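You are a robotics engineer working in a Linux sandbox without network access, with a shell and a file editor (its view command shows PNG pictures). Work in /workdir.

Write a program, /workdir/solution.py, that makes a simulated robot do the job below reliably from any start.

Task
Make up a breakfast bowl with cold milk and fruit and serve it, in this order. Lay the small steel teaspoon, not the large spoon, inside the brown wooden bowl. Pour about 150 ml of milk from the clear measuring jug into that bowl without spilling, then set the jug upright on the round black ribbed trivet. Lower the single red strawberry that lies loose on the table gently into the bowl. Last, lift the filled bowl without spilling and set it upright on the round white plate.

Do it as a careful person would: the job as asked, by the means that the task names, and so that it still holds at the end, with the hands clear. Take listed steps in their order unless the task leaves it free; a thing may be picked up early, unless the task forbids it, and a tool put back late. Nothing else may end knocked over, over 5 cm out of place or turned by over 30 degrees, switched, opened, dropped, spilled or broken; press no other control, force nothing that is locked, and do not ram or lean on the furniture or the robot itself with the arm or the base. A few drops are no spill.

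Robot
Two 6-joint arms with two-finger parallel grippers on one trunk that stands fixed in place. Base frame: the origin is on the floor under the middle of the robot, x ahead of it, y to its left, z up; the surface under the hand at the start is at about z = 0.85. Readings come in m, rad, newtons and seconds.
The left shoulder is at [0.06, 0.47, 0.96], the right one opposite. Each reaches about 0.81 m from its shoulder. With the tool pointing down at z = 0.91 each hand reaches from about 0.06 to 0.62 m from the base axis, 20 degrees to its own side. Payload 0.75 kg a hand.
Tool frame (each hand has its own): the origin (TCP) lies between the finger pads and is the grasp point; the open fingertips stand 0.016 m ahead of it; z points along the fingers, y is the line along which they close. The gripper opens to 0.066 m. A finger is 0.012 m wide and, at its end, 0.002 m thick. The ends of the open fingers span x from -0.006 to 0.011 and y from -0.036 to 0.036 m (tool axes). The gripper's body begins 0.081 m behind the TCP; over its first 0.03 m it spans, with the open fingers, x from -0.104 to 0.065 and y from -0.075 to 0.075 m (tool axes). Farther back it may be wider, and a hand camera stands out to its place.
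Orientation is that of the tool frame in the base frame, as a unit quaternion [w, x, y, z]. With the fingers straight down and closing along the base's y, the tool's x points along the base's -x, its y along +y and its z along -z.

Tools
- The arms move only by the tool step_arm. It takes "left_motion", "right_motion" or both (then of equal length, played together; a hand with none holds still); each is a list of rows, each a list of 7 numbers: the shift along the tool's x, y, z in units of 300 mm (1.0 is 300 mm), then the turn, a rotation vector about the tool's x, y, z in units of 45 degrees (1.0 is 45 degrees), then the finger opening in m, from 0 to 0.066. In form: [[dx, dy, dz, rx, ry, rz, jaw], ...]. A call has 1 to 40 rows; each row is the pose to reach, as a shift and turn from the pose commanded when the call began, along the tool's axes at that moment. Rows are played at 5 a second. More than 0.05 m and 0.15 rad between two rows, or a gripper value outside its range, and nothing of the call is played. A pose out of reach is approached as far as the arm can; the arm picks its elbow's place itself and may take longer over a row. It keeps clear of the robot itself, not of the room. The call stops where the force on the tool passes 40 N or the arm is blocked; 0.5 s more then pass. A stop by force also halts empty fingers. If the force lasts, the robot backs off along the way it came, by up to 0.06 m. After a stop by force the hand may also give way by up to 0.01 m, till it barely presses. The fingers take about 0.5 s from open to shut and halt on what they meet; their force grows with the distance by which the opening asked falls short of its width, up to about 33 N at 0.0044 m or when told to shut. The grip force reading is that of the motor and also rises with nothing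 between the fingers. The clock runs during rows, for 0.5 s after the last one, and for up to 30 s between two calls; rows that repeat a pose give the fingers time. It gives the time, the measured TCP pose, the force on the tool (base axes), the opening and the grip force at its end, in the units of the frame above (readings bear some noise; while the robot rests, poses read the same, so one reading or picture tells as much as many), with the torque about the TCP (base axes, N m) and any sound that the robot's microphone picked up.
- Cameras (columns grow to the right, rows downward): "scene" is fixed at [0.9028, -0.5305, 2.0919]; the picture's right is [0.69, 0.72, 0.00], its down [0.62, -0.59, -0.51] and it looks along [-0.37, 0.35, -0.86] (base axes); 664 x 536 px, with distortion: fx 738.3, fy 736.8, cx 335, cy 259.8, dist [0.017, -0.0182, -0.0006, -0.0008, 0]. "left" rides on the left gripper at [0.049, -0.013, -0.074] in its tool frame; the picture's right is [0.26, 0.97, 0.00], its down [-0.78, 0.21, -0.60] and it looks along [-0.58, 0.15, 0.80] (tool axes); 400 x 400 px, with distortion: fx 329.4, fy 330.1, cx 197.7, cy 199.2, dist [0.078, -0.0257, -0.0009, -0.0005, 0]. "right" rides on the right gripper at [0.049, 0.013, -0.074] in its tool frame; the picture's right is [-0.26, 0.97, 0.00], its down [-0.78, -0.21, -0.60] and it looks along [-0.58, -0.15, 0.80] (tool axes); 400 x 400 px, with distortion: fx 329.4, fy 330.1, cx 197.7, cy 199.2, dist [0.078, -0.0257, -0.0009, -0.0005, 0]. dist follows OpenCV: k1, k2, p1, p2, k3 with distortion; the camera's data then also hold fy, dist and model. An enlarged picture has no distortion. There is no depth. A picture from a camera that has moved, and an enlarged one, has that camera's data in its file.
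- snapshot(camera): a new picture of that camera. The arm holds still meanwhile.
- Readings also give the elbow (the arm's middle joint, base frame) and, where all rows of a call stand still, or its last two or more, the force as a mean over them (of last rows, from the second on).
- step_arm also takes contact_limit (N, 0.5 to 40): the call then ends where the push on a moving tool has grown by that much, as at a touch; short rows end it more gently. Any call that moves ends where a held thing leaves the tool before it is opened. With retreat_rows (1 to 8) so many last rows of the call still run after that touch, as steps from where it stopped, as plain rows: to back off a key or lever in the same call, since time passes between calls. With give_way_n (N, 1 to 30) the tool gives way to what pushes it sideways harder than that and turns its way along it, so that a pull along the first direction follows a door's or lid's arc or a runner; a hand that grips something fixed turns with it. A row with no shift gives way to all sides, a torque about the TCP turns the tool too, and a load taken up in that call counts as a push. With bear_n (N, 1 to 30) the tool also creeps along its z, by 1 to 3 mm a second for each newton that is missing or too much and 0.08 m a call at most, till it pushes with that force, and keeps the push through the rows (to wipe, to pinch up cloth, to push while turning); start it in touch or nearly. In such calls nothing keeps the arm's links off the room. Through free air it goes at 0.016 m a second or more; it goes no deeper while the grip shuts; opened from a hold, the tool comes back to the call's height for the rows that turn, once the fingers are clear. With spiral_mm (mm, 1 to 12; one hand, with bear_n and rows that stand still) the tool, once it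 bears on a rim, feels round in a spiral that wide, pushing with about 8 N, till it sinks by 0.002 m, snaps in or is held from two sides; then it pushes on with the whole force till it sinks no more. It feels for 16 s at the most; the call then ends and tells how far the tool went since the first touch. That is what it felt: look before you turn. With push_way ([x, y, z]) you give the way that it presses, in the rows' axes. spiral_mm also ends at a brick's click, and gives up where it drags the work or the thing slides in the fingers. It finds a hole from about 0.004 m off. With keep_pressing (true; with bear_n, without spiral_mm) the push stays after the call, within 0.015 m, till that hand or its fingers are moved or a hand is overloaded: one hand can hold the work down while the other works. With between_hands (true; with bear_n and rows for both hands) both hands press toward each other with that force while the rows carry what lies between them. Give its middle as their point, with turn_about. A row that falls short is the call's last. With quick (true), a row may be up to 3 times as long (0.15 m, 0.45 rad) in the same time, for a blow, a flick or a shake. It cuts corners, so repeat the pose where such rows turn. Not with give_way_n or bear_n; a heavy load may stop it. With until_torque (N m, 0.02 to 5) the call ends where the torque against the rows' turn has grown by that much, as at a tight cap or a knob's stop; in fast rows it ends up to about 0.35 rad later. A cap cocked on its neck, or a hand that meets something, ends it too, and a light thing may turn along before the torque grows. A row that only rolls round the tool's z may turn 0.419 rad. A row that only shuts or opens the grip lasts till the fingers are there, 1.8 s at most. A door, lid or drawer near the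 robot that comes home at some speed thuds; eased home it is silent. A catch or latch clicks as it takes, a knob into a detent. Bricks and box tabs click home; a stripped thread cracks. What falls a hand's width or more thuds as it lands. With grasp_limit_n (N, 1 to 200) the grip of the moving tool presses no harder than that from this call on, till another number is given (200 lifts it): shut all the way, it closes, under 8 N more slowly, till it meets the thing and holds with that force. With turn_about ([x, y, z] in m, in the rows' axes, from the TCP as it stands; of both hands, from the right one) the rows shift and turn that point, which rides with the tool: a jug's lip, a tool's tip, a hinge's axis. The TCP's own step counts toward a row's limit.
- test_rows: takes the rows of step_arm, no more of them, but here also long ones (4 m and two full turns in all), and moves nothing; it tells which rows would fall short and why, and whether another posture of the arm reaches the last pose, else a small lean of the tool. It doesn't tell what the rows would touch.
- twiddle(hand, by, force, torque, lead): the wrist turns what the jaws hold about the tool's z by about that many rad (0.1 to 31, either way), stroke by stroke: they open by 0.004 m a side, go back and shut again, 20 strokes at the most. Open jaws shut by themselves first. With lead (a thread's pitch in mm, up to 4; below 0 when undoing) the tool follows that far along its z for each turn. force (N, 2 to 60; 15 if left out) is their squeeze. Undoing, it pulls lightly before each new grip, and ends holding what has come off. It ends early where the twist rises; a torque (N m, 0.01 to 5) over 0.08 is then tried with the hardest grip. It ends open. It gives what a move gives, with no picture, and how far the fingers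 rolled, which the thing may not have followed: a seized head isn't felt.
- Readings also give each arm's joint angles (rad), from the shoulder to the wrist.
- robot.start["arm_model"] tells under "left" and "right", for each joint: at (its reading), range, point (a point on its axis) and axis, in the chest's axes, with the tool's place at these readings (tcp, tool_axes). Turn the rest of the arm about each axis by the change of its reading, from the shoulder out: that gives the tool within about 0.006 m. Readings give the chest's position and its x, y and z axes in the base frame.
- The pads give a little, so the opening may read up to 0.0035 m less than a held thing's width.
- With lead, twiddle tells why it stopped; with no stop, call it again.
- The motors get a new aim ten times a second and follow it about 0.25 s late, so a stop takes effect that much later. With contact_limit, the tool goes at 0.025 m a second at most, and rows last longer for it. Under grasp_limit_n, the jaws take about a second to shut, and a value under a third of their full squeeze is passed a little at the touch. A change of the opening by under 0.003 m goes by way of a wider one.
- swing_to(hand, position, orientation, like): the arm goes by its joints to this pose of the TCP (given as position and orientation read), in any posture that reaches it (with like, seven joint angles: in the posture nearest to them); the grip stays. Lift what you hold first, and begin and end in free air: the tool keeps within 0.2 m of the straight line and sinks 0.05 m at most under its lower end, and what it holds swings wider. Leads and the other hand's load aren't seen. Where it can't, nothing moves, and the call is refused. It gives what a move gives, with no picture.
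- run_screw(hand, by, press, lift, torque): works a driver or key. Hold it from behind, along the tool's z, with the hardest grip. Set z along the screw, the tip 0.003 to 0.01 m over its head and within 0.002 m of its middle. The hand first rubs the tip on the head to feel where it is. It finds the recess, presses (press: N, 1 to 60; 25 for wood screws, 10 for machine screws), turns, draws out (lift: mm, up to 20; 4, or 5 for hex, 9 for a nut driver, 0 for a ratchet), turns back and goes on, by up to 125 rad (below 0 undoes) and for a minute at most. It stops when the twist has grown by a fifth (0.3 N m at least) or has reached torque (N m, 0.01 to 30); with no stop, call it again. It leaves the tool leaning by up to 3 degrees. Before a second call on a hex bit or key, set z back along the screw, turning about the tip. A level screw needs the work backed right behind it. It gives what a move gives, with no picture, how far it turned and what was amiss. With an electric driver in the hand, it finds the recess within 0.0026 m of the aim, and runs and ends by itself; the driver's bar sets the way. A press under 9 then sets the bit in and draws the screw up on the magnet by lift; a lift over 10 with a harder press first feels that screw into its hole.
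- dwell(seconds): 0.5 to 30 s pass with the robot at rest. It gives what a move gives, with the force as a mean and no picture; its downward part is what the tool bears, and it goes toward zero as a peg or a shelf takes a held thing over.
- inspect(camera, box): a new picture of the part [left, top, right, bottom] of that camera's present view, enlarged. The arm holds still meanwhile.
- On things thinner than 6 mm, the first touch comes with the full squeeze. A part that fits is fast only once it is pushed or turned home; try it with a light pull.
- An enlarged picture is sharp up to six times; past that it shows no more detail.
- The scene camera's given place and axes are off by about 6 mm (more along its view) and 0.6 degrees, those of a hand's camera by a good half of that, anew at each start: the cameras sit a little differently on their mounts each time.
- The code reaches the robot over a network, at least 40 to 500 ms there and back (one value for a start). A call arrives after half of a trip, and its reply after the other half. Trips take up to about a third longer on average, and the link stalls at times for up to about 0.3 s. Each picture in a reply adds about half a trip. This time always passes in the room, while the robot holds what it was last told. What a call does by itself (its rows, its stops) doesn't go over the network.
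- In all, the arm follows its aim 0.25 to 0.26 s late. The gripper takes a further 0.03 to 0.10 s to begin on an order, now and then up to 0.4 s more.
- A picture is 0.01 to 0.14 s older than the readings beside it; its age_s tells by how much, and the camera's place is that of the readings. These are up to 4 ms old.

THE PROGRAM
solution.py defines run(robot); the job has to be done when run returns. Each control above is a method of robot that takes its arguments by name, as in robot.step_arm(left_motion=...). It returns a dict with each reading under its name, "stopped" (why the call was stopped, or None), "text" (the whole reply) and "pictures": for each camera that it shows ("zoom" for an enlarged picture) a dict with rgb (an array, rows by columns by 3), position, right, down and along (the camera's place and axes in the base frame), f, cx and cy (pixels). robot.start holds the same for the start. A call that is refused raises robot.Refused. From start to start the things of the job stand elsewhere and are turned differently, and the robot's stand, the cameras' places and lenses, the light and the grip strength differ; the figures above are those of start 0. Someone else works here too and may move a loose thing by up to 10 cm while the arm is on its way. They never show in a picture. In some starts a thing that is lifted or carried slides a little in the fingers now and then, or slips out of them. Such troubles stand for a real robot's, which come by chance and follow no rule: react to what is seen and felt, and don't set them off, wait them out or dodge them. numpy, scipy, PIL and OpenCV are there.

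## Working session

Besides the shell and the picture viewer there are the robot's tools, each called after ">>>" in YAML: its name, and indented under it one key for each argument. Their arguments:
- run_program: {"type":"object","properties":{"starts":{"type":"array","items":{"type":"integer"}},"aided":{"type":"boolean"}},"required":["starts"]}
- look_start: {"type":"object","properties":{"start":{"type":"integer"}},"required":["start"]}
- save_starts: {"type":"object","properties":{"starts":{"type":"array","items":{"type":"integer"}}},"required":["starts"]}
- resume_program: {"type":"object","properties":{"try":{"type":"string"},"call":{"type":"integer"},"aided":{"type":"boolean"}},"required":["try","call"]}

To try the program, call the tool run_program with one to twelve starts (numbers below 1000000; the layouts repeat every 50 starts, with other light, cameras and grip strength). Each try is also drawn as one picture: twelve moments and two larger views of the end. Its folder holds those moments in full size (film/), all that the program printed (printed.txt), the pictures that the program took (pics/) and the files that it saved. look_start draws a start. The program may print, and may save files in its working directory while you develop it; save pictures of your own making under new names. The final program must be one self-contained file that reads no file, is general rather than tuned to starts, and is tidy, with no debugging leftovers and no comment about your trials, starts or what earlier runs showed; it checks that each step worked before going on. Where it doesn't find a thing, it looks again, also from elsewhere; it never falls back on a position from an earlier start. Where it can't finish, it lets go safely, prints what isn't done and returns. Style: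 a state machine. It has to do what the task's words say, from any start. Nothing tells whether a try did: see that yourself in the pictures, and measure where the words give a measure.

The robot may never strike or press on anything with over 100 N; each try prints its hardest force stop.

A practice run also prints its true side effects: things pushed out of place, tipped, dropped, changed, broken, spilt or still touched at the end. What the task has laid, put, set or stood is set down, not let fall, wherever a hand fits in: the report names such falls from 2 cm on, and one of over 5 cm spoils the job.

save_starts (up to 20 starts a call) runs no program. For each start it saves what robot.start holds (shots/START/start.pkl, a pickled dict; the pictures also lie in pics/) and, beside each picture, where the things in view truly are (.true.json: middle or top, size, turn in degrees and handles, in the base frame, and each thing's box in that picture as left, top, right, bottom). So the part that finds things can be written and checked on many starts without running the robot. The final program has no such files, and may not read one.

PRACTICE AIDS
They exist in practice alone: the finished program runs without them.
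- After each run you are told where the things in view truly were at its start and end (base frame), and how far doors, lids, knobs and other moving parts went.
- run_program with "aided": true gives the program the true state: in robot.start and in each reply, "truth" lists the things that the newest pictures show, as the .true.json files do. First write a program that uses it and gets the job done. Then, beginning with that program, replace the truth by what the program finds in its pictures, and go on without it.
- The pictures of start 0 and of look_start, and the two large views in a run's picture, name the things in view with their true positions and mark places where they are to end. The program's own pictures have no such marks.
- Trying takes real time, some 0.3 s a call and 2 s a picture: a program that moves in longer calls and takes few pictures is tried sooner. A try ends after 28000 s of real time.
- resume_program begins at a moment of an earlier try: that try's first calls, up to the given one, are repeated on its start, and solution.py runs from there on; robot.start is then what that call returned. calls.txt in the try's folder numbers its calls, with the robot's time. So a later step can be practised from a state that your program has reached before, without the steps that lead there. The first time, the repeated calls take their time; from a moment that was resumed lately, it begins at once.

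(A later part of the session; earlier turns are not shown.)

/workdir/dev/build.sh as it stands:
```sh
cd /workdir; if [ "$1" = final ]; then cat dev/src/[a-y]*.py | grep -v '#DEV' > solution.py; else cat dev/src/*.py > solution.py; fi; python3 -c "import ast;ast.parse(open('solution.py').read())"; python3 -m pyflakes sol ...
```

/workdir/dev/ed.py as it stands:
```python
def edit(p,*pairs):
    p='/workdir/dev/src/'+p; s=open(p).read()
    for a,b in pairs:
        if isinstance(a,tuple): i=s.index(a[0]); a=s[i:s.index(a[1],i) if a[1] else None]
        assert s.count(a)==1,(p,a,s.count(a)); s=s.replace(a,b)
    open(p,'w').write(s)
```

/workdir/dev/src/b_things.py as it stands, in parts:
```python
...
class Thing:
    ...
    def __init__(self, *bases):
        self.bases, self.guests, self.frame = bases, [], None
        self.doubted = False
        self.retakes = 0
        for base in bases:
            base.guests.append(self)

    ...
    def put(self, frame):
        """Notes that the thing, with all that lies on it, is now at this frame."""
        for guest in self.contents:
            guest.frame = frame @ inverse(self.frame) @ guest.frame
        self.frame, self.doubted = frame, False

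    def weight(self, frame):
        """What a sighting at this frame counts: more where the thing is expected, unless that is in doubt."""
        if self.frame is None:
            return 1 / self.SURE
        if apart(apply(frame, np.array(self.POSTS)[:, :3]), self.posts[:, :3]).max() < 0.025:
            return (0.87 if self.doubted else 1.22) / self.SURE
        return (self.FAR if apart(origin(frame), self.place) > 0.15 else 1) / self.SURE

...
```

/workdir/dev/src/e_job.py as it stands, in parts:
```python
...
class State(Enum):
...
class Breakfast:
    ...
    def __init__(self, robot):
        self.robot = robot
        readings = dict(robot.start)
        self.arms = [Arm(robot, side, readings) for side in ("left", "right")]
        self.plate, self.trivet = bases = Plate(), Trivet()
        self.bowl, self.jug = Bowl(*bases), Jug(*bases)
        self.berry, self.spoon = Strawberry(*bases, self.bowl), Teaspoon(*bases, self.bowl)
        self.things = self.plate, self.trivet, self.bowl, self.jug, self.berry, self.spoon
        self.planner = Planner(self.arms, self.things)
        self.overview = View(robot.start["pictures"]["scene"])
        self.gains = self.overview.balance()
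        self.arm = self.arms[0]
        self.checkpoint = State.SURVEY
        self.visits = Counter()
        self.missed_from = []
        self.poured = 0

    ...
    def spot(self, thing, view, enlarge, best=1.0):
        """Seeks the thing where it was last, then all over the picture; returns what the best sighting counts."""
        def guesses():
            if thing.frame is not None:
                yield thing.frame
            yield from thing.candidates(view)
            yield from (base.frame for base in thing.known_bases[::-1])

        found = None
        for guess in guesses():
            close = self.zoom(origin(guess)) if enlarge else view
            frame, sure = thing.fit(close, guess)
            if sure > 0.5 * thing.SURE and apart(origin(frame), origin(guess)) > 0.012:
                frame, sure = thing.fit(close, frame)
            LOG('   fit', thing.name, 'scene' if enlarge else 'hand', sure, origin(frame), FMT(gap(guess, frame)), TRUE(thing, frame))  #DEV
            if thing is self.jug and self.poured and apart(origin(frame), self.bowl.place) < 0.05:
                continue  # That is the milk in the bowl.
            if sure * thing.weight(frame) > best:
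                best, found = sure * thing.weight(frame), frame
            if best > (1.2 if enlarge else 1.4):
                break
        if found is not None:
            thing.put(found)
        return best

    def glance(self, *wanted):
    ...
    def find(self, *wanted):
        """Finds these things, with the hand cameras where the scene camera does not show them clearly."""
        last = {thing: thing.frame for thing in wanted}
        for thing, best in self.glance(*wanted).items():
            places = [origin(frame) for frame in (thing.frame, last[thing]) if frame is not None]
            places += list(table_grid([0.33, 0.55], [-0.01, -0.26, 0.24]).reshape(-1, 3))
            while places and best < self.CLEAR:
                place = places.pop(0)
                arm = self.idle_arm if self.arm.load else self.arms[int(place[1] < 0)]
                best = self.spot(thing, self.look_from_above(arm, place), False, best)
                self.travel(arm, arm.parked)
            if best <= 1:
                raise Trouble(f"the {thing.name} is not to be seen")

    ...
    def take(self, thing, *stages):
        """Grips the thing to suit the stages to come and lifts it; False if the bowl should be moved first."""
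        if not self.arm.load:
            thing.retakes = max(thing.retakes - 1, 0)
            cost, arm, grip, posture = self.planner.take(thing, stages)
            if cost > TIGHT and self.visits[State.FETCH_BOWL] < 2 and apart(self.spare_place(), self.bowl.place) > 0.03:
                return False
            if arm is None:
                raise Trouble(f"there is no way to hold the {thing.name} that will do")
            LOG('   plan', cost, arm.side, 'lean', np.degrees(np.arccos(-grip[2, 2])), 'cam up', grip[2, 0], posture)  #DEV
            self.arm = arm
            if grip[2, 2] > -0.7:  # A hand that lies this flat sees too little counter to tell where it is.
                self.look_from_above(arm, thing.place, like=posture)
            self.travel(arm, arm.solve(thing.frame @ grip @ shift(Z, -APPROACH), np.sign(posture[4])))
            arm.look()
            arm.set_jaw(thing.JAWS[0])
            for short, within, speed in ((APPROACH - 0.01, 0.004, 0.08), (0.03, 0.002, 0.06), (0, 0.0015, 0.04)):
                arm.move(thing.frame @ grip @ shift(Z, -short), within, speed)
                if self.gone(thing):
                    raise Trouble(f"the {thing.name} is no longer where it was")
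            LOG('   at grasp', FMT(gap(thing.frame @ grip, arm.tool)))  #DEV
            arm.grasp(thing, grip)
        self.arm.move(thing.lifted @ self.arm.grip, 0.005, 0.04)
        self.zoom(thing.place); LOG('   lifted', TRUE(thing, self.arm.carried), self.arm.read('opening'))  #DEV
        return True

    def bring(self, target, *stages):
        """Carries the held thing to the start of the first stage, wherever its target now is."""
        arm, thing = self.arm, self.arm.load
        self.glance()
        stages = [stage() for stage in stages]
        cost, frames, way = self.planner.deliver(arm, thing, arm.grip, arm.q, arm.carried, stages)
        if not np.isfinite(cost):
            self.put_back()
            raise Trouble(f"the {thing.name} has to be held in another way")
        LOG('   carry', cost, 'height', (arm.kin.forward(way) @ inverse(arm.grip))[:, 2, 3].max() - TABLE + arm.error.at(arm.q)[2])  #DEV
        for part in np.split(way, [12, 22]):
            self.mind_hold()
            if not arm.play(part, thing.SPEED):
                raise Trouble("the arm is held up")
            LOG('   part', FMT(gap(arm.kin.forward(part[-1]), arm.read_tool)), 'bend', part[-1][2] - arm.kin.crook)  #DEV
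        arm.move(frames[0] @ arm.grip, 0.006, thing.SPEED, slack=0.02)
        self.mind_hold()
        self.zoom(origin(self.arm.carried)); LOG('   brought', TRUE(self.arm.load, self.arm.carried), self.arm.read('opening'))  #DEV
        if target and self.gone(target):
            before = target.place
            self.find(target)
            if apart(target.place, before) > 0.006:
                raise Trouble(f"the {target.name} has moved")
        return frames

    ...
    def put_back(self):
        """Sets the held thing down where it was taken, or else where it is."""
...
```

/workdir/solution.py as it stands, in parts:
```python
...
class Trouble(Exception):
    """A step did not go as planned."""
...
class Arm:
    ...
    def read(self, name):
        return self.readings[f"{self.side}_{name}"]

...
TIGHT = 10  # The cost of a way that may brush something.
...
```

View /tmp/m.png

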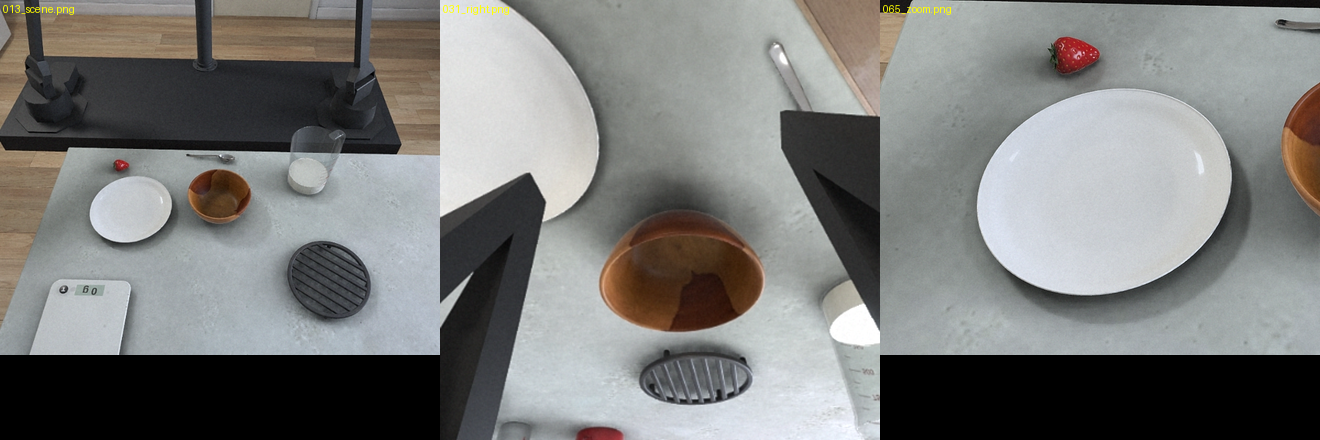

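```bash
cd /workdir && python3 - <<'E'
exec(open('dev/ed.py').read())
edit('b_things.py',("        self.doubted = False\n        self.retakes = 0\n","        self.hunch = None  # Its best sighting in the last search, however weak.\n        self.doubted = False\n        self.retakes = 0\n"))
edit('e_job.py',
("        found = None\n        for guess in guesses():","        count, thing.hunch = 0, None\n        for guess in guesses():"),
("""            if sure * thing.weight(frame) > best:
                best, found = sure * thing.weight(frame), frame
            if best > (1.2 if enlarge else 1.4):
                break
        if found is not None:
            thing.put(found)
        return best
""","""            if sure * thing.weight(frame) > count:
                count, thing.hunch = sure * thing.weight(frame), frame
            if count > (1.2 if enlarge else 1.4):
                break
        if count > best:
            thing.put(thing.hunch)
        return max(count, best)
"""),
("for frame in (thing.frame, last[thing]) if frame is not None]","for frame in (thing.frame, last[thing], thing.hunch) if frame is not None]"),
("        self.visits = Counter()\n","        self.visits, self.put_backs = Counter(), Counter()\n"),
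("""            if cost > TIGHT and self.visits[State.FETCH_BOWL] < 2""","""            awkward = cost > TIGHT or self.put_backs[thing, self.bowl] > 1
            if awkward and self.visits[State.FETCH_BOWL] < 2"""),
("""            self.put_back()
            raise Trouble(f"the {thing.name} has to""","""            self.put_backs[thing, target] += 1
            self.put_back()
            raise Trouble(f"the {thing.name} has to"""))
E
sh dev/build.sh final; grep -nE "DEV|LOG|KEEP|TRUE|FMT|debug|\.dim\b|open\(|pickle|truth|astray|trial" solution.py; awk 'length>120' solution.py; diff dev/old/solution_v22_final.py solution.py | grep -c '^>'; cp solution.py dev/old/solution_v23_final.py; md5sum solution.py
```

```text
1781 solution.py
13
fb9d99e0dc80cba3af140929b0776e50  solution.py
```

>>> run_program:
  starts: [244,247]
  aided: false

```text
start 244: the program ran to its end; ended at 375 s after 275 calls; force stops 0; side effects: none; picture: runs/056_start244/film.png
truly, at the start (base frame, m): teaspoon middle [0.267, -0.098, 0.857], turned 104.0 degrees; wooden bowl middle [0.588, -0.087, 0.882], turned -61.0 degrees; measuring jug middle [0.383, 0.081, 0.922], turned 90.0 degrees; trivet top [0.584, 0.17, 0.868], turned 34.0 degrees; strawberry middle [0.352, -0.304, 0.863], turned -66.0 degrees; side plate middle [0.515, -0.32, 0.86], turned 174.0 degrees; trivet middle [0.584, 0.17, 0.859], turned 34.0 degrees; kitchen scale tare button middle [0.664, -0.355, 0.869], slid to -0.0 (shut 0.0, open 0.002)
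truly, at the end (base frame, m): teaspoon middle [0.545, -0.3, 0.901], turned -156.0 degrees; wooden bowl middle [0.52, -0.316, 0.888], turned -78.0 degrees; measuring jug middle [0.594, 0.178, 0.94], turned 92.0 degrees; trivet top [0.584, 0.17, 0.868], turned 35.0 degrees; strawberry middle [0.493, -0.329, 0.88], turned 17.0 degrees; side plate middle [0.515, -0.32, 0.86], turned 174.0 degrees
truly, parts that move: kitchen scale tare button slides from 0 (shut) to 2 (open) mm: -0 at the start, -0 to -0 on the way, -0 at the end; left hot plate heat dial turns from 210 (shut) to 0 (open) degrees: 210 at the start, 210 to 210 on the way, 210 at the end; dial turns from 0 (shut) to 355 (open) degrees: 0 at the start, 0 to 0 on the way, 0 at the end
While trying to set the jug on the trivet: the jug seems to hang low in the fingers.
While trying to set the bowl on the plate: the wooden bowl seems to hang low in the fingers.
Breakfast is served, with about 151 ml of milk.

start 247: the program ran to its end; ended at 511 s after 321 calls; force stops 0; side effects: none; picture: runs/056_start247/film.png
truly, at the start (base frame, m): teaspoon middle [0.262, 0.038, 0.857], turned 83.0 degrees; wooden bowl middle [0.43, 0.068, 0.882], turned 89.0 degrees; measuring jug middle [0.328, 0.311, 0.922], turned 127.0 degrees; trivet top [0.62, 0.313, 0.868], turned -124.0 degrees; strawberry middle [0.306, -0.2, 0.863], turned -65.0 degrees; side plate middle [0.449, -0.149, 0.86], turned -180.0 degrees; trivet middle [0.62, 0.313, 0.859], turned -124.0 degrees
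truly, at the end (base frame, m): teaspoon middle [0.455, -0.171, 0.901], turned 103.0 degrees; wooden bowl middle [0.453, -0.142, 0.888], turned 80.0 degrees; measuring jug middle [0.629, 0.329, 0.94], turned 105.0 degrees; trivet top [0.62, 0.313, 0.868], turned -124.0 degrees; strawberry middle [0.451, -0.111, 0.88], turned -101.0 degrees; side plate middle [0.449, -0.149, 0.86], turned -180.0 degrees
truly, parts that move: kitchen scale tare button slides from 0 (shut) to 2 (open) mm: -0 at the start, -0 to -0 on the way, -0 at the end; left hot plate heat dial turns from 210 (shut) to 0 (open) degrees: 210 at the start, 210 to 210 on the way, 210 at the end
While trying to pick up the teaspoon: the teaspoon is no longer where it was.
While trying to pour the milk: the jug seems to hang low in the fingers.
Breakfast is served, with about 151 ml of milk.
```

>>> run_program:
  starts: [248,249,250,251,252,253,254,255,256,257,258,259]
  aided: false

```text
start 248: the program ran to its end; ended at 362 s after 255 calls; force stops 0; side effects: none; picture: runs/057_start248/film.png
truly, at the start (base frame, m): teaspoon middle [0.299, 0.011, 0.857], turned -35.0 degrees; wooden bowl middle [0.466, -0.017, 0.882], turned 94.0 degrees; measuring jug middle [0.324, 0.218, 0.922], turned 156.0 degrees; trivet top [0.591, 0.261, 0.868], turned 53.0 degrees; strawberry middle [0.27, -0.195, 0.863], turned -99.0 degrees; side plate middle [0.415, -0.24, 0.86], turned -172.0 degrees; trivet middle [0.591, 0.261, 0.859], turned 53.0 degrees
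truly, at the end (base frame, m): teaspoon middle [0.43, -0.211, 0.9], turned -113.0 degrees; wooden bowl middle [0.417, -0.232, 0.888], turned 83.0 degrees; measuring jug middle [0.579, 0.253, 0.94], turned -149.0 degrees; trivet top [0.591, 0.261, 0.868], turned 53.0 degrees; strawberry middle [0.397, -0.271, 0.885], turned 78.0 degrees; side plate middle [0.415, -0.24, 0.86], turned -172.0 degrees
truly, parts that move: left hot plate heat dial turns from 210 (shut) to 0 (open) degrees: 210 at the start, 210 to 210 on the way, 210 at the end; kitchen scale tare button slides from 0 (shut) to 2 (open) mm: -0 at the start, -0 to -0 on the way, -0 at the end
Breakfast is served, with about 140 ml of milk.

start 249: the program ran to its end; ended at 360 s after 276 calls; force stops 0; side effects: none; picture: runs/057_start249/film.png
truly, at the start (base frame, m): teaspoon middle [0.251, -0.02, 0.857], turned -90.0 degrees; wooden bowl middle [0.442, -0.017, 0.882], turned -5.0 degrees; measuring jug middle [0.317, 0.24, 0.922], turned -3.0 degrees; trivet top [0.579, 0.316, 0.868], turned 31.0 degrees; strawberry middle [0.297, -0.061, 0.863], turned 89.0 degrees; side plate middle [0.405, -0.244, 0.86], turned 21.0 degrees; trivet middle [0.579, 0.316, 0.859], turned 31.0 degrees
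truly, at the end (base frame, m): teaspoon middle [0.432, -0.218, 0.9], turned -109.0 degrees; wooden bowl middle [0.412, -0.241, 0.888], turned -27.0 degrees; measuring jug middle [0.591, 0.33, 0.94], turned 61.0 degrees; trivet top [0.579, 0.316, 0.868], turned 31.0 degrees; strawberry middle [0.381, -0.252, 0.877], turned -49.0 degrees; side plate middle [0.405, -0.244, 0.86], turned 21.0 degrees
truly, parts that move: kitchen scale tare button slides from 0 (shut) to 2 (open) mm: -0 at the start, -0 to -0 on the way, -0 at the end; left hot plate heat dial turns from 210 (shut) to 0 (open) degrees: 210 at the start, 210 to 210 on the way, 210 at the end; dial turns from 0 (shut) to 355 (open) degrees: 0 at the start, 0 to 0 on the way, 0 at the end
Breakfast is served, with about 140 ml of milk.

start 250: the program ran to its end; ended at 389 s after 279 calls; force stops 0; side effects: none; picture: runs/057_start250/film.png
truly, at the start (base frame, m): teaspoon middle [0.273, -0.016, 0.857], turned 45.0 degrees; wooden bowl middle [0.422, -0.002, 0.882], turned -180.0 degrees; measuring jug middle [0.297, 0.3, 0.922], turned 109.0 degrees; trivet top [0.616, 0.197, 0.868], turned -7.0 degrees; strawberry middle [0.264, -0.2, 0.863], turned -63.0 degrees; side plate middle [0.458, -0.279, 0.86], turned -99.0 degrees; trivet middle [0.616, 0.197, 0.859], turned -7.0 degrees
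truly, at the end (base frame, m): teaspoon middle [0.429, -0.299, 0.902], turned 41.0 degrees; wooden bowl middle [0.458, -0.281, 0.888], turned 145.0 degrees; measuring jug middle [0.633, 0.208, 0.94], turned 106.0 degrees; trivet top [0.616, 0.197, 0.868], turned -7.0 degrees; strawberry middle [0.482, -0.264, 0.879], turned -155.0 degrees; side plate middle [0.458, -0.279, 0.86], turned -99.0 degrees
truly, parts that move: kitchen scale tare button slides from 0 (shut) to 2 (open) mm: -0 at the start, -0 to -0 on the way, -0 at the end; left hot plate heat dial turns from 210 (shut) to 0 (open) degrees: 210 at the start, 210 to 210 on the way, 210 at the end
While trying to set the jug on the trivet: the jug seems to hang low in the fingers.
Breakfast is served, with about 151 ml of milk.

start 251: the program ran to its end; ended at 442 s after 326 calls; force stops 0; side effects: none; picture: runs/057_start251/film.png
truly, at the start (base frame, m): teaspoon middle [0.338, 0.037, 0.857], turned 177.0 degrees; wooden bowl middle [0.5, -0.029, 0.882], turned -90.0 degrees; measuring jug middle [0.364, 0.2, 0.922], turned -77.0 degrees; trivet top [0.706, 0.272, 0.868], turned 112.0 degrees; strawberry middle [0.318, -0.197, 0.863], turned -135.0 degrees; side plate middle [0.52, -0.312, 0.86], turned -134.0 degrees
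truly, at the end (base frame, m): teaspoon middle [0.542, -0.324, 0.9], turned 161.0 degrees; wooden bowl middle [0.518, -0.315, 0.888], turned -124.0 degrees; measuring jug middle [0.694, 0.257, 0.94], turned -134.0 degrees; trivet top [0.706, 0.272, 0.868], turned 112.0 degrees; strawberry middle [0.539, -0.288, 0.879], turned -84.0 degrees; side plate middle [0.52, -0.312, 0.86], turned -134.0 degrees
truly, parts that move: kitchen scale tare button slides from 0 (shut) to 2 (open) mm: -0 at the start, -0 to -0 on the way, -0 at the end; left hot plate heat dial turns from 210 (shut) to 0 (open) degrees: 210 at the start, 210 to 210 on the way, 210 at the end
While trying to pick up the teaspoon: the teaspoon is no longer where it was.
Breakfast is served, with about 151 ml of milk.

start 252: the program ran to its end; ended at 350 s after 271 calls; force stops 0; side effects: none; picture: runs/057_start252/film.png
truly, at the start (base frame, m): teaspoon middle [0.281, -0.039, 0.857], turned 108.0 degrees; wooden bowl middle [0.446, -0.044, 0.882], turned -82.0 degrees; measuring jug middle [0.336, 0.186, 0.922], turned 22.0 degrees; trivet top [0.59, 0.282, 0.868], turned -173.0 degrees; strawberry middle [0.271, -0.3, 0.863], turned 163.0 degrees; side plate middle [0.42, -0.261, 0.86], turned 95.0 degrees; trivet middle [0.59, 0.282, 0.859], turned -173.0 degrees
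truly, at the end (base frame, m): teaspoon middle [0.432, -0.286, 0.901], turned 121.0 degrees; wooden bowl middle [0.419, -0.258, 0.888], turned -94.0 degrees; measuring jug middle [0.597, 0.297, 0.94], turned 64.0 degrees; trivet top [0.59, 0.282, 0.868], turned -173.0 degrees; strawberry middle [0.436, -0.227, 0.877], turned 171.0 degrees; side plate middle [0.42, -0.261, 0.86], turned 95.0 degrees
truly, parts that move: kitchen scale tare button slides from 0 (shut) to 2 (open) mm: -0 at the start, -0 to -0 on the way, -0 at the end; left hot plate heat dial turns from 210 (shut) to 0 (open) degrees: 210 at the start, 210 to 210 on the way, 210 at the end; dial turns from 0 (shut) to 355 (open) degrees: 0 at the start, 0 to 0 on the way, 0 at the end
Breakfast is served, with about 149 ml of milk.

start 253: the program ran to its end; ended at 429 s after 282 calls; force stops 0; side effects: none; picture: runs/057_start253/film.png
truly, at the start (base frame, m): teaspoon middle [0.284, 0.024, 0.857], turned -175.0 degrees; wooden bowl middle [0.448, -0.029, 0.882], turned 92.0 degrees; measuring jug middle [0.379, 0.262, 0.922], turned 52.0 degrees; trivet top [0.655, 0.183, 0.868], turned 91.0 degrees; strawberry middle [0.242, -0.254, 0.863], turned 85.0 degrees; side plate middle [0.455, -0.281, 0.86], turned -25.0 degrees
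truly, at the end (base frame, m): teaspoon middle [0.481, -0.302, 0.901], turned 112.0 degrees; wooden bowl middle [0.456, -0.282, 0.888], turned 59.0 degrees; measuring jug middle [0.655, 0.199, 0.94], turned 91.0 degrees; trivet top [0.655, 0.183, 0.868], turned 91.0 degrees; strawberry middle [0.432, -0.267, 0.876], turned -93.0 degrees; side plate middle [0.455, -0.281, 0.86], turned -25.0 degrees
truly, parts that move: kitchen scale tare button slides from 0 (shut) to 2 (open) mm: -0 at the start, -0 to -0 on the way, -0 at the end; left hot plate heat dial turns from 210 (shut) to 0 (open) degrees: 210 at the start, 210 to 210 on the way, 210 at the end; right hot plate heat dial turns from 210 (shut) to 0 (open) degrees: 210 at the start, 210 to 210 on the way, 210 at the end
Breakfast is served, with about 155 ml of milk.

start 254: the program ran to its end; ended at 364 s after 266 calls; force stops 0; side effects: none; picture: runs/057_start254/film.png
truly, at the start (base frame, m): teaspoon middle [0.26, -0.141, 0.857], turned 105.0 degrees; wooden bowl middle [0.45, -0.033, 0.882], turned -90.0 degrees; measuring jug middle [0.364, 0.249, 0.922], turned -112.0 degrees; trivet top [0.632, 0.271, 0.868], turned -39.0 degrees; strawberry middle [0.318, -0.18, 0.863], turned -88.0 degrees; side plate middle [0.507, -0.241, 0.86], turned -79.0 degrees
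truly, at the end (base frame, m): teaspoon middle [0.537, -0.246, 0.901], turned -177.0 degrees; wooden bowl middle [0.507, -0.242, 0.888], turned -108.0 degrees; measuring jug middle [0.632, 0.254, 0.94], turned -123.0 degrees; trivet top [0.632, 0.271, 0.868], turned -39.0 degrees; strawberry middle [0.489, -0.237, 0.885], turned -132.0 degrees; side plate middle [0.507, -0.241, 0.86], turned -79.0 degrees
truly, parts that move: kitchen scale tare button slides from 0 (shut) to 2 (open) mm: -0 at the start, -0 to -0 on the way, -0 at the end; left hot plate heat dial turns from 210 (shut) to 0 (open) degrees: 210 at the start, 210 to 210 on the way, 210 at the end
Breakfast is served, with about 157 ml of milk.

start 255: the program ran to its end; ended at 446 s after 295 calls; force stops 0; side effects: none; picture: runs/057_start255/film.png
truly, at the start (base frame, m): teaspoon middle [0.345, -0.006, 0.857], turned 117.0 degrees; wooden bowl middle [0.495, 0.006, 0.882], turned 2.0 degrees; measuring jug middle [0.387, 0.31, 0.922], turned -8.0 degrees; trivet top [0.67, 0.288, 0.868], turned 154.0 degrees; strawberry middle [0.294, -0.257, 0.863], turned 112.0 degrees; side plate middle [0.47, -0.247, 0.86], turned 150.0 degrees
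truly, at the end (base frame, m): teaspoon middle [0.416, -0.197, 0.9], turned 96.0 degrees; wooden bowl middle [0.411, -0.17, 0.888], turned -8.0 degrees; measuring jug middle [0.677, 0.301, 0.94], turned 73.0 degrees; trivet top [0.67, 0.288, 0.868], turned 154.0 degrees; strawberry middle [0.411, -0.127, 0.885], turned -87.0 degrees; side plate middle [0.412, -0.176, 0.86], turned 148.0 degrees
truly, parts that move: kitchen scale tare button slides from 0 (shut) to 2 (open) mm: -0 at the start, -0 to -0 on the way, -0 at the end; left hot plate heat dial turns from 210 (shut) to 0 (open) degrees: 210 at the start, 210 to 210 on the way, 210 at the end; right hot plate heat dial turns from 210 (shut) to 0 (open) degrees: 210 at the start, 210 to 210 on the way, 210 at the end; dial turns from 0 (shut) to 355 (open) degrees: 0 at the start, 0 to 0 on the way, 0 at the end
While trying to pick up the strawberry: the strawberry is no longer where it was.
Breakfast is served, with about 146 ml of milk.

start 256: the program ran to its end; ended at 396 s after 278 calls; force stops 0; side effects: none; picture: runs/057_start256/film.png
truly, at the start (base frame, m): teaspoon middle [0.269, 0.011, 0.857], turned 114.0 degrees; wooden bowl middle [0.416, 0.0, 0.882], turned -90.0 degrees; measuring jug middle [0.324, 0.24, 0.922], turned -138.0 degrees; trivet top [0.599, 0.207, 0.868], turned 103.0 degrees; strawberry middle [0.248, -0.247, 0.863], turned -96.0 degrees; side plate middle [0.396, -0.2, 0.86], turned -90.0 degrees; trivet middle [0.599, 0.207, 0.859], turned 103.0 degrees
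truly, at the end (base frame, m): teaspoon middle [0.387, -0.22, 0.9], turned 63.0 degrees; wooden bowl middle [0.389, -0.19, 0.888], turned -110.0 degrees; measuring jug middle [0.587, 0.195, 0.94], turned -150.0 degrees; strawberry middle [0.403, -0.157, 0.878], turned 177.0 degrees; side plate middle [0.396, -0.2, 0.86], turned -90.0 degrees
truly, parts that move: kitchen scale tare button slides from 0 (shut) to 2 (open) mm: -0 at the start, -0 to -0 on the way, -0 at the end; left hot plate heat dial turns from 210 (shut) to 0 (open) degrees: 210 at the start, 210 to 210 on the way, 210 at the end
Breakfast is served, with about 140 ml of milk.

start 257: the program ran to its end; ended at 390 s after 287 calls; force stops 0; side effects: none; picture: runs/057_start257/film.png
truly, at the start (base frame, m): teaspoon middle [0.271, -0.055, 0.857], turned 83.0 degrees; wooden bowl middle [0.473, -0.067, 0.882], turned -11.0 degrees; measuring jug middle [0.352, 0.195, 0.922], turned 78.0 degrees; trivet top [0.564, 0.218, 0.868], turned -27.0 degrees; strawberry middle [0.336, -0.173, 0.863], turned 6.0 degrees; side plate middle [0.471, -0.316, 0.86], turned 6.0 degrees; trivet middle [0.564, 0.218, 0.859], turned -27.0 degrees
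truly, at the end (base frame, m): teaspoon middle [0.49, -0.332, 0.9], turned 137.0 degrees; wooden bowl middle [0.471, -0.315, 0.888], turned -38.0 degrees; measuring jug middle [0.576, 0.228, 0.94], turned 47.0 degrees; strawberry middle [0.449, -0.296, 0.882], turned -44.0 degrees; side plate middle [0.471, -0.316, 0.86], turned 6.0 degrees
truly, parts that move: kitchen scale tare button slides from 0 (shut) to 2 (open) mm: -0 at the start, -0 to -0 on the way, -0 at the end; left hot plate heat dial turns from 210 (shut) to 0 (open) degrees: 210 at the start, 210 to 210 on the way, 210 at the end; dial turns from 0 (shut) to 355 (open) degrees: 0 at the start, 0 to 0 on the way, 0 at the end
While trying to pick up the teaspoon: the teaspoon is no longer where it was.
Breakfast is served, with about 142 ml of milk.

start 258: the program ran to its end; ended at 424 s after 296 calls; force stops 0; side effects: none; picture: runs/057_start258/film.png
truly, at the start (base frame, m): teaspoon middle [0.274, -0.089, 0.857], turned 77.0 degrees; wooden bowl middle [0.427, -0.109, 0.882], turned -85.0 degrees; measuring jug middle [0.299, 0.177, 0.922], turned -11.0 degrees; trivet top [0.549, 0.144, 0.868], turned 167.0 degrees; strawberry middle [0.281, -0.212, 0.863], turned -165.0 degrees; side plate middle [0.494, -0.329, 0.86], turned -5.0 degrees; trivet middle [0.549, 0.144, 0.859], turned 167.0 degrees
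truly, at the end (base frame, m): teaspoon middle [0.511, -0.352, 0.899], turned 88.0 degrees; wooden bowl middle [0.496, -0.331, 0.888], turned -121.0 degrees; measuring jug middle [0.56, 0.158, 0.94], turned 46.0 degrees; trivet top [0.549, 0.144, 0.868], turned 167.0 degrees; strawberry middle [0.51, -0.361, 0.874], turned 51.0 degrees; side plate middle [0.494, -0.329, 0.86], turned -5.0 degrees
truly, parts that move: kitchen scale tare button slides from 0 (shut) to 2 (open) mm: -0 at the start, -0 to -0 on the way, -0 at the end; left hot plate heat dial turns from 210 (shut) to 0 (open) degrees: 210 at the start, 210 to 210 on the way, 210 at the end; right hot plate heat dial turns from 210 (shut) to 0 (open) degrees: 210 at the start, 210 to 210 on the way, 210 at the end
While trying to set the bowl on the plate: the wooden bowl slipped out of the fingers.
Breakfast is served, with about 151 ml of milk.

start 259: the program ran to its end; ended at 410 s after 298 calls; force stops 0; side effects: none; picture: runs/057_start259/film.png
truly, at the start (base frame, m): teaspoon middle [0.311, -0.078, 0.857], turned -100.0 degrees; wooden bowl middle [0.514, -0.011, 0.882], turned -123.0 degrees; measuring jug middle [0.359, 0.206, 0.922], turned 22.0 degrees; trivet top [0.612, 0.286, 0.868], turned -163.0 degrees; strawberry middle [0.305, -0.262, 0.863], turned 76.0 degrees; side plate middle [0.512, -0.282, 0.86], turned 166.0 degrees
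truly, at the end (base frame, m): teaspoon middle [0.528, -0.262, 0.899], turned -126.0 degrees; wooden bowl middle [0.519, -0.281, 0.888], turned -141.0 degrees; measuring jug middle [0.608, 0.3, 0.94], turned 106.0 degrees; trivet top [0.612, 0.286, 0.868], turned -163.0 degrees; strawberry middle [0.493, -0.301, 0.882], turned 44.0 degrees; side plate middle [0.512, -0.282, 0.86], turned 166.0 degrees
truly, parts that move: kitchen scale tare button slides from 0 (shut) to 2 (open) mm: -0 at the start, -0 to -0 on the way, -0 at the end; left hot plate heat dial turns from 210 (shut) to 0 (open) degrees: 210 at the start, 210 to 210 on the way, 210 at the end; right hot plate heat dial turns from 210 (shut) to 0 (open) degrees: 210 at the start, 210 to 210 on the way, 210 at the end
While trying to pick up the teaspoon: the teaspoon slipped out of the fingers.
While trying to set the bowl on the plate: the wooden bowl seems to hang low in the fingers.
Breakfast is served, with about 149 ml of milk.
```

```bash
cd /workdir && md5sum solution.py dev/old/solution_v23_final.py && wc -l solution.py && ls runs | tail -20 && cat dev/mont.py && ls runs/057_start248 runs/057_start248/film && ls runs/057_start248/pics | tail -8
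```

```text
fb9d99e0dc80cba3af140929b0776e50  solution.py
fb9d99e0dc80cba3af140929b0776e50  dev/old/solution_v23_final.py
1781 solution.py
055_start242
055_start243
055_start244
055_start245
055_start246
055_start247
056_start244
056_start247
057_start248
057_start249
057_start250
057_start251
057_start252
057_start253
057_start254
057_start255
057_start256
057_start257
057_start258
057_start259
import sys
from PIL import Image, ImageDraw
def mont(files,out='/tmp/m.png',cols=3,w=None,labels=None):
    ims=[Image.open(f).convert('RGB') if isinstance(f,str) else Image.fromarray(f) for f in files]
    if w: ims=[i.resize((w,int(i.height*w/i.width)),Image.LANCZOS) for i in ims]
    W=max(i.width for i in ims);H=max(i.height for i in ims)
    rows=(len(ims)+cols-1)//cols
    M=Image.new('RGB',(W*min(cols,len(ims)),H*rows))
    d=ImageDraw.Draw(M)
    for k,i in enumerate(ims):
        M.paste(i,(W*(k%cols),H*(k//cols)))
        lab=labels[k] if labels else (files[k].split('/')[-1] if isinstance(files[k],str) else '')
        d.text((W*(k%cols)+3,H*(k//cols)+3),str(lab),fill=(255,255,0))
    M.save(out)
if __name__=='__main__':
    mont(sys.argv[3:],cols=int(sys.argv[1]),w=int(sys.argv[2]) or None)
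runs/057_start248:
calls.txt
film
film.png
pics
printed.txt
solution.py

runs/057_start248/film:
00_0s.png
01_27s.png
02_50s.png
03_83s.png
04_104s.png
05_128s.png
06_165s.png
07_199s.png
08_229s.png
09_294s.png
10_325s.png
11_362s.png
267_right.json
267_right.png
268_zoom.json
268_zoom.png
286_scene.json
286_scene.png
287_zoom.json
287_zoom.png
```

```bash
cd /workdir && cat dev/probe_dump.py | tail -80; grep -n "open(\|np.load\|pickle\|imwrite\|\.save(\|truth" solution.py
```

```text
import numpy as np
from scipy.spatial.transform import Rotation as R
def run(robot):
    S = dict(robot.start)
    def true(name):
        return [t for t in robot.snapshot(camera="scene")["truth"] if t["name"] == name and "centre" in t][0]
    side = "left" if S["left_opening"] < 0.03 else "right"
    jug, bowl = true("measuring jug"), true("wooden bowl")
    back = np.subtract(jug["centre"], bowl["centre"]) * (1, 1, 0); back /= np.linalg.norm(back)
    axis = np.cross(back, (0, 0, 1))
    def go(d, w, n):
        M = R.from_quat(np.roll(S[side + "_orientation"], -1)).as_matrix()
        rows = [[*(M.T @ d * k / n / 0.3), *(M.T @ w * k / n / 45), 0.0] for k in range(1, n + 1)]
        S.update(robot.step_arm(**{side + "_motion": np.array(rows).tolist()}))
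    go(np.array([0, 0, 0.02]), -5 * axis, 8)
    go(0.16 * back, 0 * axis, 25)
    go(-0.04 * back + (0, 0, 0.0), 35 * axis, 35)
    go(-0.04 * back + (0, 0, 0.0), 30 * axis, 35)
    robot.dwell(seconds=6)
    print(true("measuring jug")["tilt"])
```

```bash
cd /workdir && fs=""; for s in $(seq 248 259); do f=$(ls runs/057_start$s/pics/*_zoom.png | sort -V | tail -1); cp $f /tmp/end_$s.png; fs="$fs /tmp/end_$s.png"; done; python dev/mont.py 4 380 $fs; cat runs/057_start255/printed.txt; grep -n dwell runs/057_start252/calls.txt | tail -4; grep -n dwell runs/057_start258/calls.txt | tail -4; for s in $(seq 248 259); do echo $s $(grep -i " ml" runs/057_start$s/printed.txt | tail -1); done
```

```text
While trying to pick up the strawberry: the strawberry is no longer where it was.
Breakfast is served, with about 146 ml of milk.
137:137 165.4 s dwell
136:136 192.0 s dwell
248 Breakfast is served, with about 140 ml of milk.
249 Breakfast is served, with about 140 ml of milk.
250 Breakfast is served, with about 151 ml of milk.
251 Breakfast is served, with about 151 ml of milk.
252 Breakfast is served, with about 149 ml of milk.
253 Breakfast is served, with about 155 ml of milk.
254 Breakfast is served, with about 157 ml of milk.
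255 Breakfast is served, with about 146 ml of milk.
256 Breakfast is served, with about 140 ml of milk.
257 Breakfast is served, with about 142 ml of milk.
258 Breakfast is served, with about 151 ml of milk.
259 Breakfast is served, with about 149 ml of milk.
```

View /tmp/m.png

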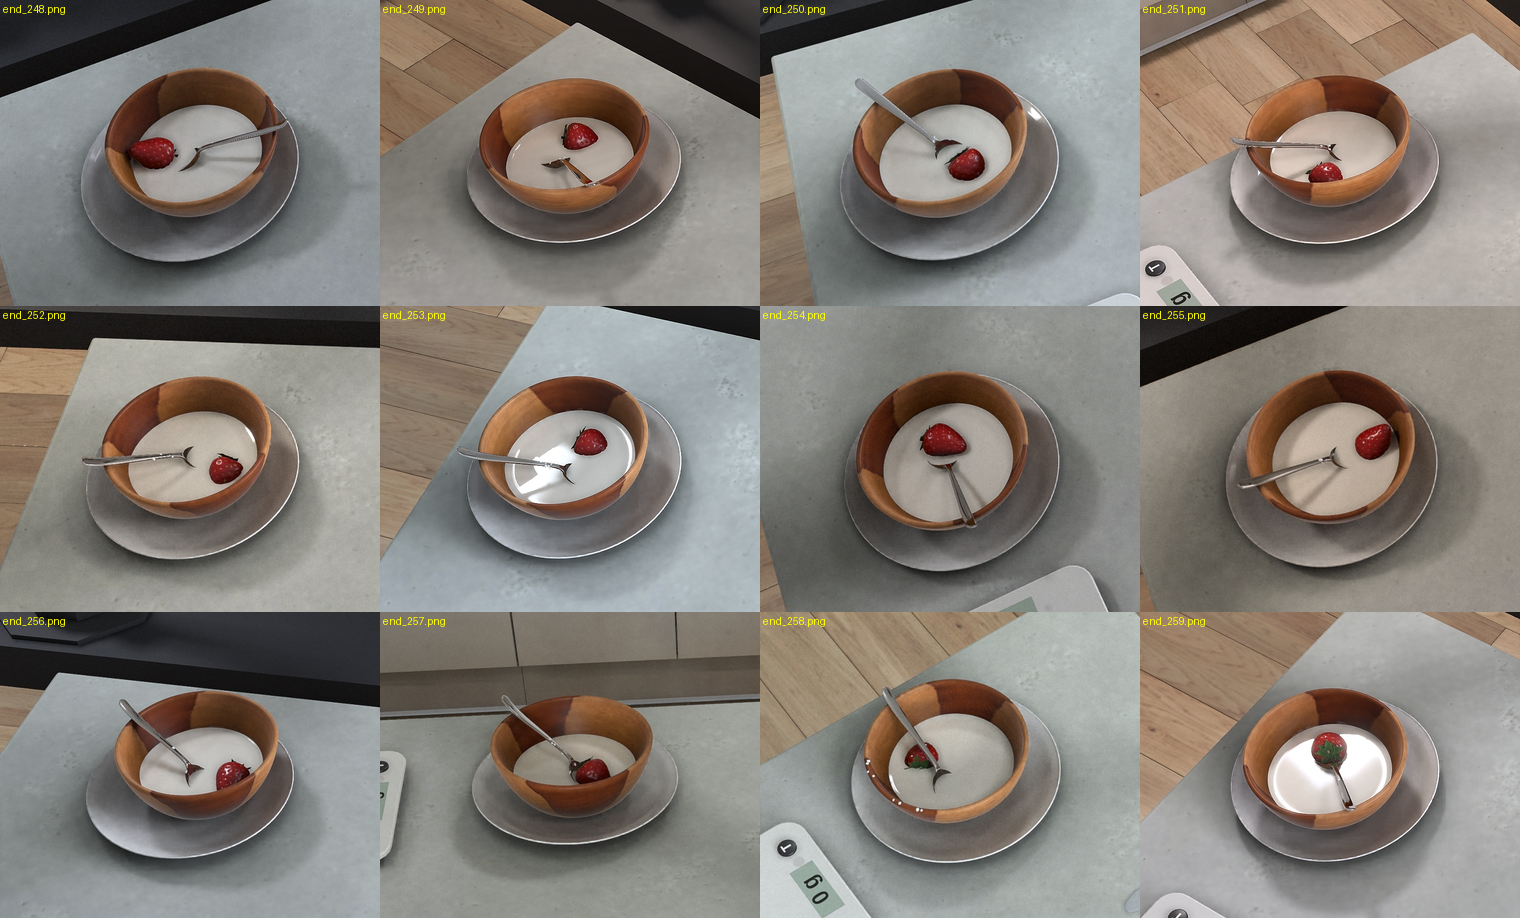

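View /workdir/runs/057_start255/film.png

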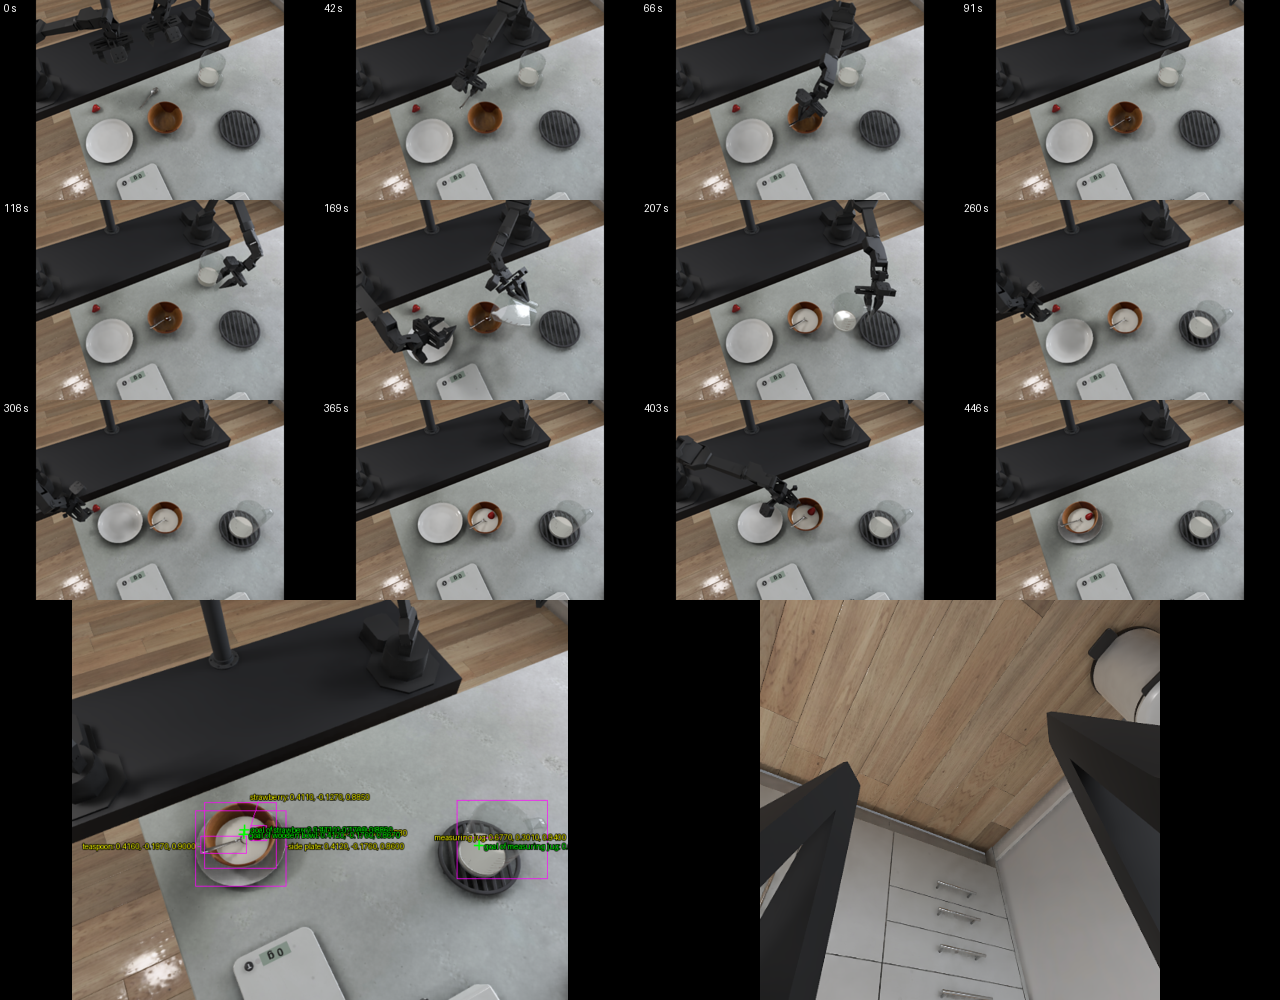

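```bash
cd /workdir && md5sum solution.py && awk '$2>=245 && $2<=310' runs/057_start255/calls.txt | cut -c1-120; ls runs/057_start255/pics/*.png | sort -V | awk -F/ '{print $NF}' | tr '\n' ' '; echo; for s in 248 254 256 258; do echo $s; grep dwell runs/057_start$s/calls.txt | tail -3; done; cat runs/057_start258/printed.txt
```

```text
fb9d99e0dc80cba3af140929b0776e50  solution.py
164 245.2 s snapshot
165 245.7 s inspect
166 246.1 s inspect
167 246.8 s snapshot
168 247.3 s inspect
169 247.8 s inspect
170 251.2 s step_arm
171 258.2 s swing_to
172 259.6 s step_arm
173 259.9 s snapshot
174 262.5 s step_arm
175 263.9 s step_arm
176 264.2 s snapshot
177 265.1 s inspect
178 267.1 s step_arm
179 268.6 s step_arm
180 270.0 s step_arm
181 271.4 s step_arm
182 271.7 s snapshot
183 272.6 s inspect
184 274.8 s step_arm
185 276.2 s step_arm
186 276.5 s snapshot
187 277.4 s inspect
188 280.1 s step_arm
189 281.7 s step_arm
190 286.6 s swing_to
191 288.0 s step_arm
192 290.0 s step_arm
193 290.3 s snapshot
194 290.8 s inspect
195 291.3 s inspect
196 294.9 s step_arm
197 299.8 s swing_to
198 301.2 s step_arm
199 301.4 s snapshot
200 304.1 s step_arm
201 305.5 s step_arm
202 305.8 s snapshot
203 306.7 s inspect
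204 308.8 s step_arm
000_left.png 000_right.png 000_scene.png 001_left.png 002_right.png 007_zoom.png 008_zoom.png 009_zoom.png 010_zoom.png 011_zoom.png 012_zoom.png 013_scene.png 014_zoom.png 015_zoom.png 016_zoom.png 017_zoom.png 018_zoom.png 019_zoom.png 022_left.png 028_left.png 029_zoom.png 033_left.png 034_zoom.png 036_left.png 037_zoom.png 042_scene.png 047_left.png 048_zoom.png 065_scene.png 066_zoom.png 067_zoom.png 068_scene.png 069_zoom.png 070_zoom.png 071_scene.png 072_zoom.png 075_left.png 081_left.png 082_zoom.png 086_left.png 087_zoom.png 094_left.png 095_zoom.png 100_scene.png 101_zoom.png 103_zoom.png 106_zoom.png 108_zoom.png 109_left.png 110_zoom.png 113_right.png 115_zoom.png 116_right.png 120_zoom.png 121_right.png 123_zoom.png 124_right.png 126_zoom.png 127_right.png 130_zoom.png 131_right.png 133_zoom.png 134_right.png 136_zoom.png 137_right.png 139_zoom.png 140_right.png 143_zoom.png 144_right.png 146_zoom.png 147_right.png 149_zoom.png 150_right.png 153_zoom.png 154_right.png 157_zoom.png 158_right.png 162_scene.png 163_zoom.png 165_zoom.png 167_zoom.png 169_zoom.png 170_left.png 171_zoom.png 190_scene.png 191_zoom.png 192_zoom.png 193_scene.png 194_zoom.png 195_zoom.png 199_right.png 203_right.png 204_zoom.png 209_right.png 210_zoom.png 214_right.png 215_zoom.png 222_scene.png 223_zoom.png 224_zoom.png 228_right.png 231_right.png 233_zoom.png 238_right.png 239_zoom.png 242_right.png 243_zoom.png 247_scene.png 248_zoom.png 249_zoom.png 253_right.png 254_zoom.png 271_scene.png 272_zoom.png 273_zoom.png 274_scene.png 275_zoom.png 276_scene.png 277_zoom.png 279_right.png 282_right.png 283_zoom.png 290_right.png 291_zoom.png 296_right.png 297_zoom.png 301_scene.png 302_zoom.png 304_zoom.png 306_zoom.png 310_zoom.png 311_right.png 312_zoom.png 329_scene.png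 330_zoom.png 
248
127 173.9 s dwell
254
132 171.1 s dwell
256
142 197.7 s dwell
258
136 192.0 s dwell
While trying to set the bowl on the plate: the wooden bowl slipped out of the fingers.
Breakfast is served, with about 151 ml of milk.
```

```bash
cd /workdir && P=runs/057_start255/pics; python dev/mont.py 3 480 $P/193_scene.png $P/199_right.png $P/203_right.png $P/209_right.png $P/214_right.png $P/222_scene.png; sed -n 120,136p runs/057_start248/calls.txt; sed -n 126,140p runs/057_start254/calls.txt
```

```text
120 165.2 s step_arm
121 165.3 s inspect
122 165.5 s snapshot
123 167.5 s step_arm
124 167.6 s inspect
125 167.8 s snapshot
126 170.3 s step_arm
127 173.9 s dwell
128 174.0 s inspect
129 174.2 s snapshot
130 179.5 s step_arm
131 187.5 s step_arm
132 187.6 s snapshot
133 188.2 s inspect
134 191.5 s step_arm
135 191.6 s inspect
136 195.4 s step_arm
126 162.4 s inspect
127 162.5 s snapshot
128 164.5 s step_arm
129 164.5 s inspect
130 164.6 s snapshot
131 167.5 s step_arm
132 171.1 s dwell
133 171.1 s inspect
134 171.2 s snapshot
135 176.6 s step_arm
136 182.6 s step_arm
137 182.6 s snapshot
138 184.7 s inspect
139 188.2 s step_arm
140 188.3 s inspect
```

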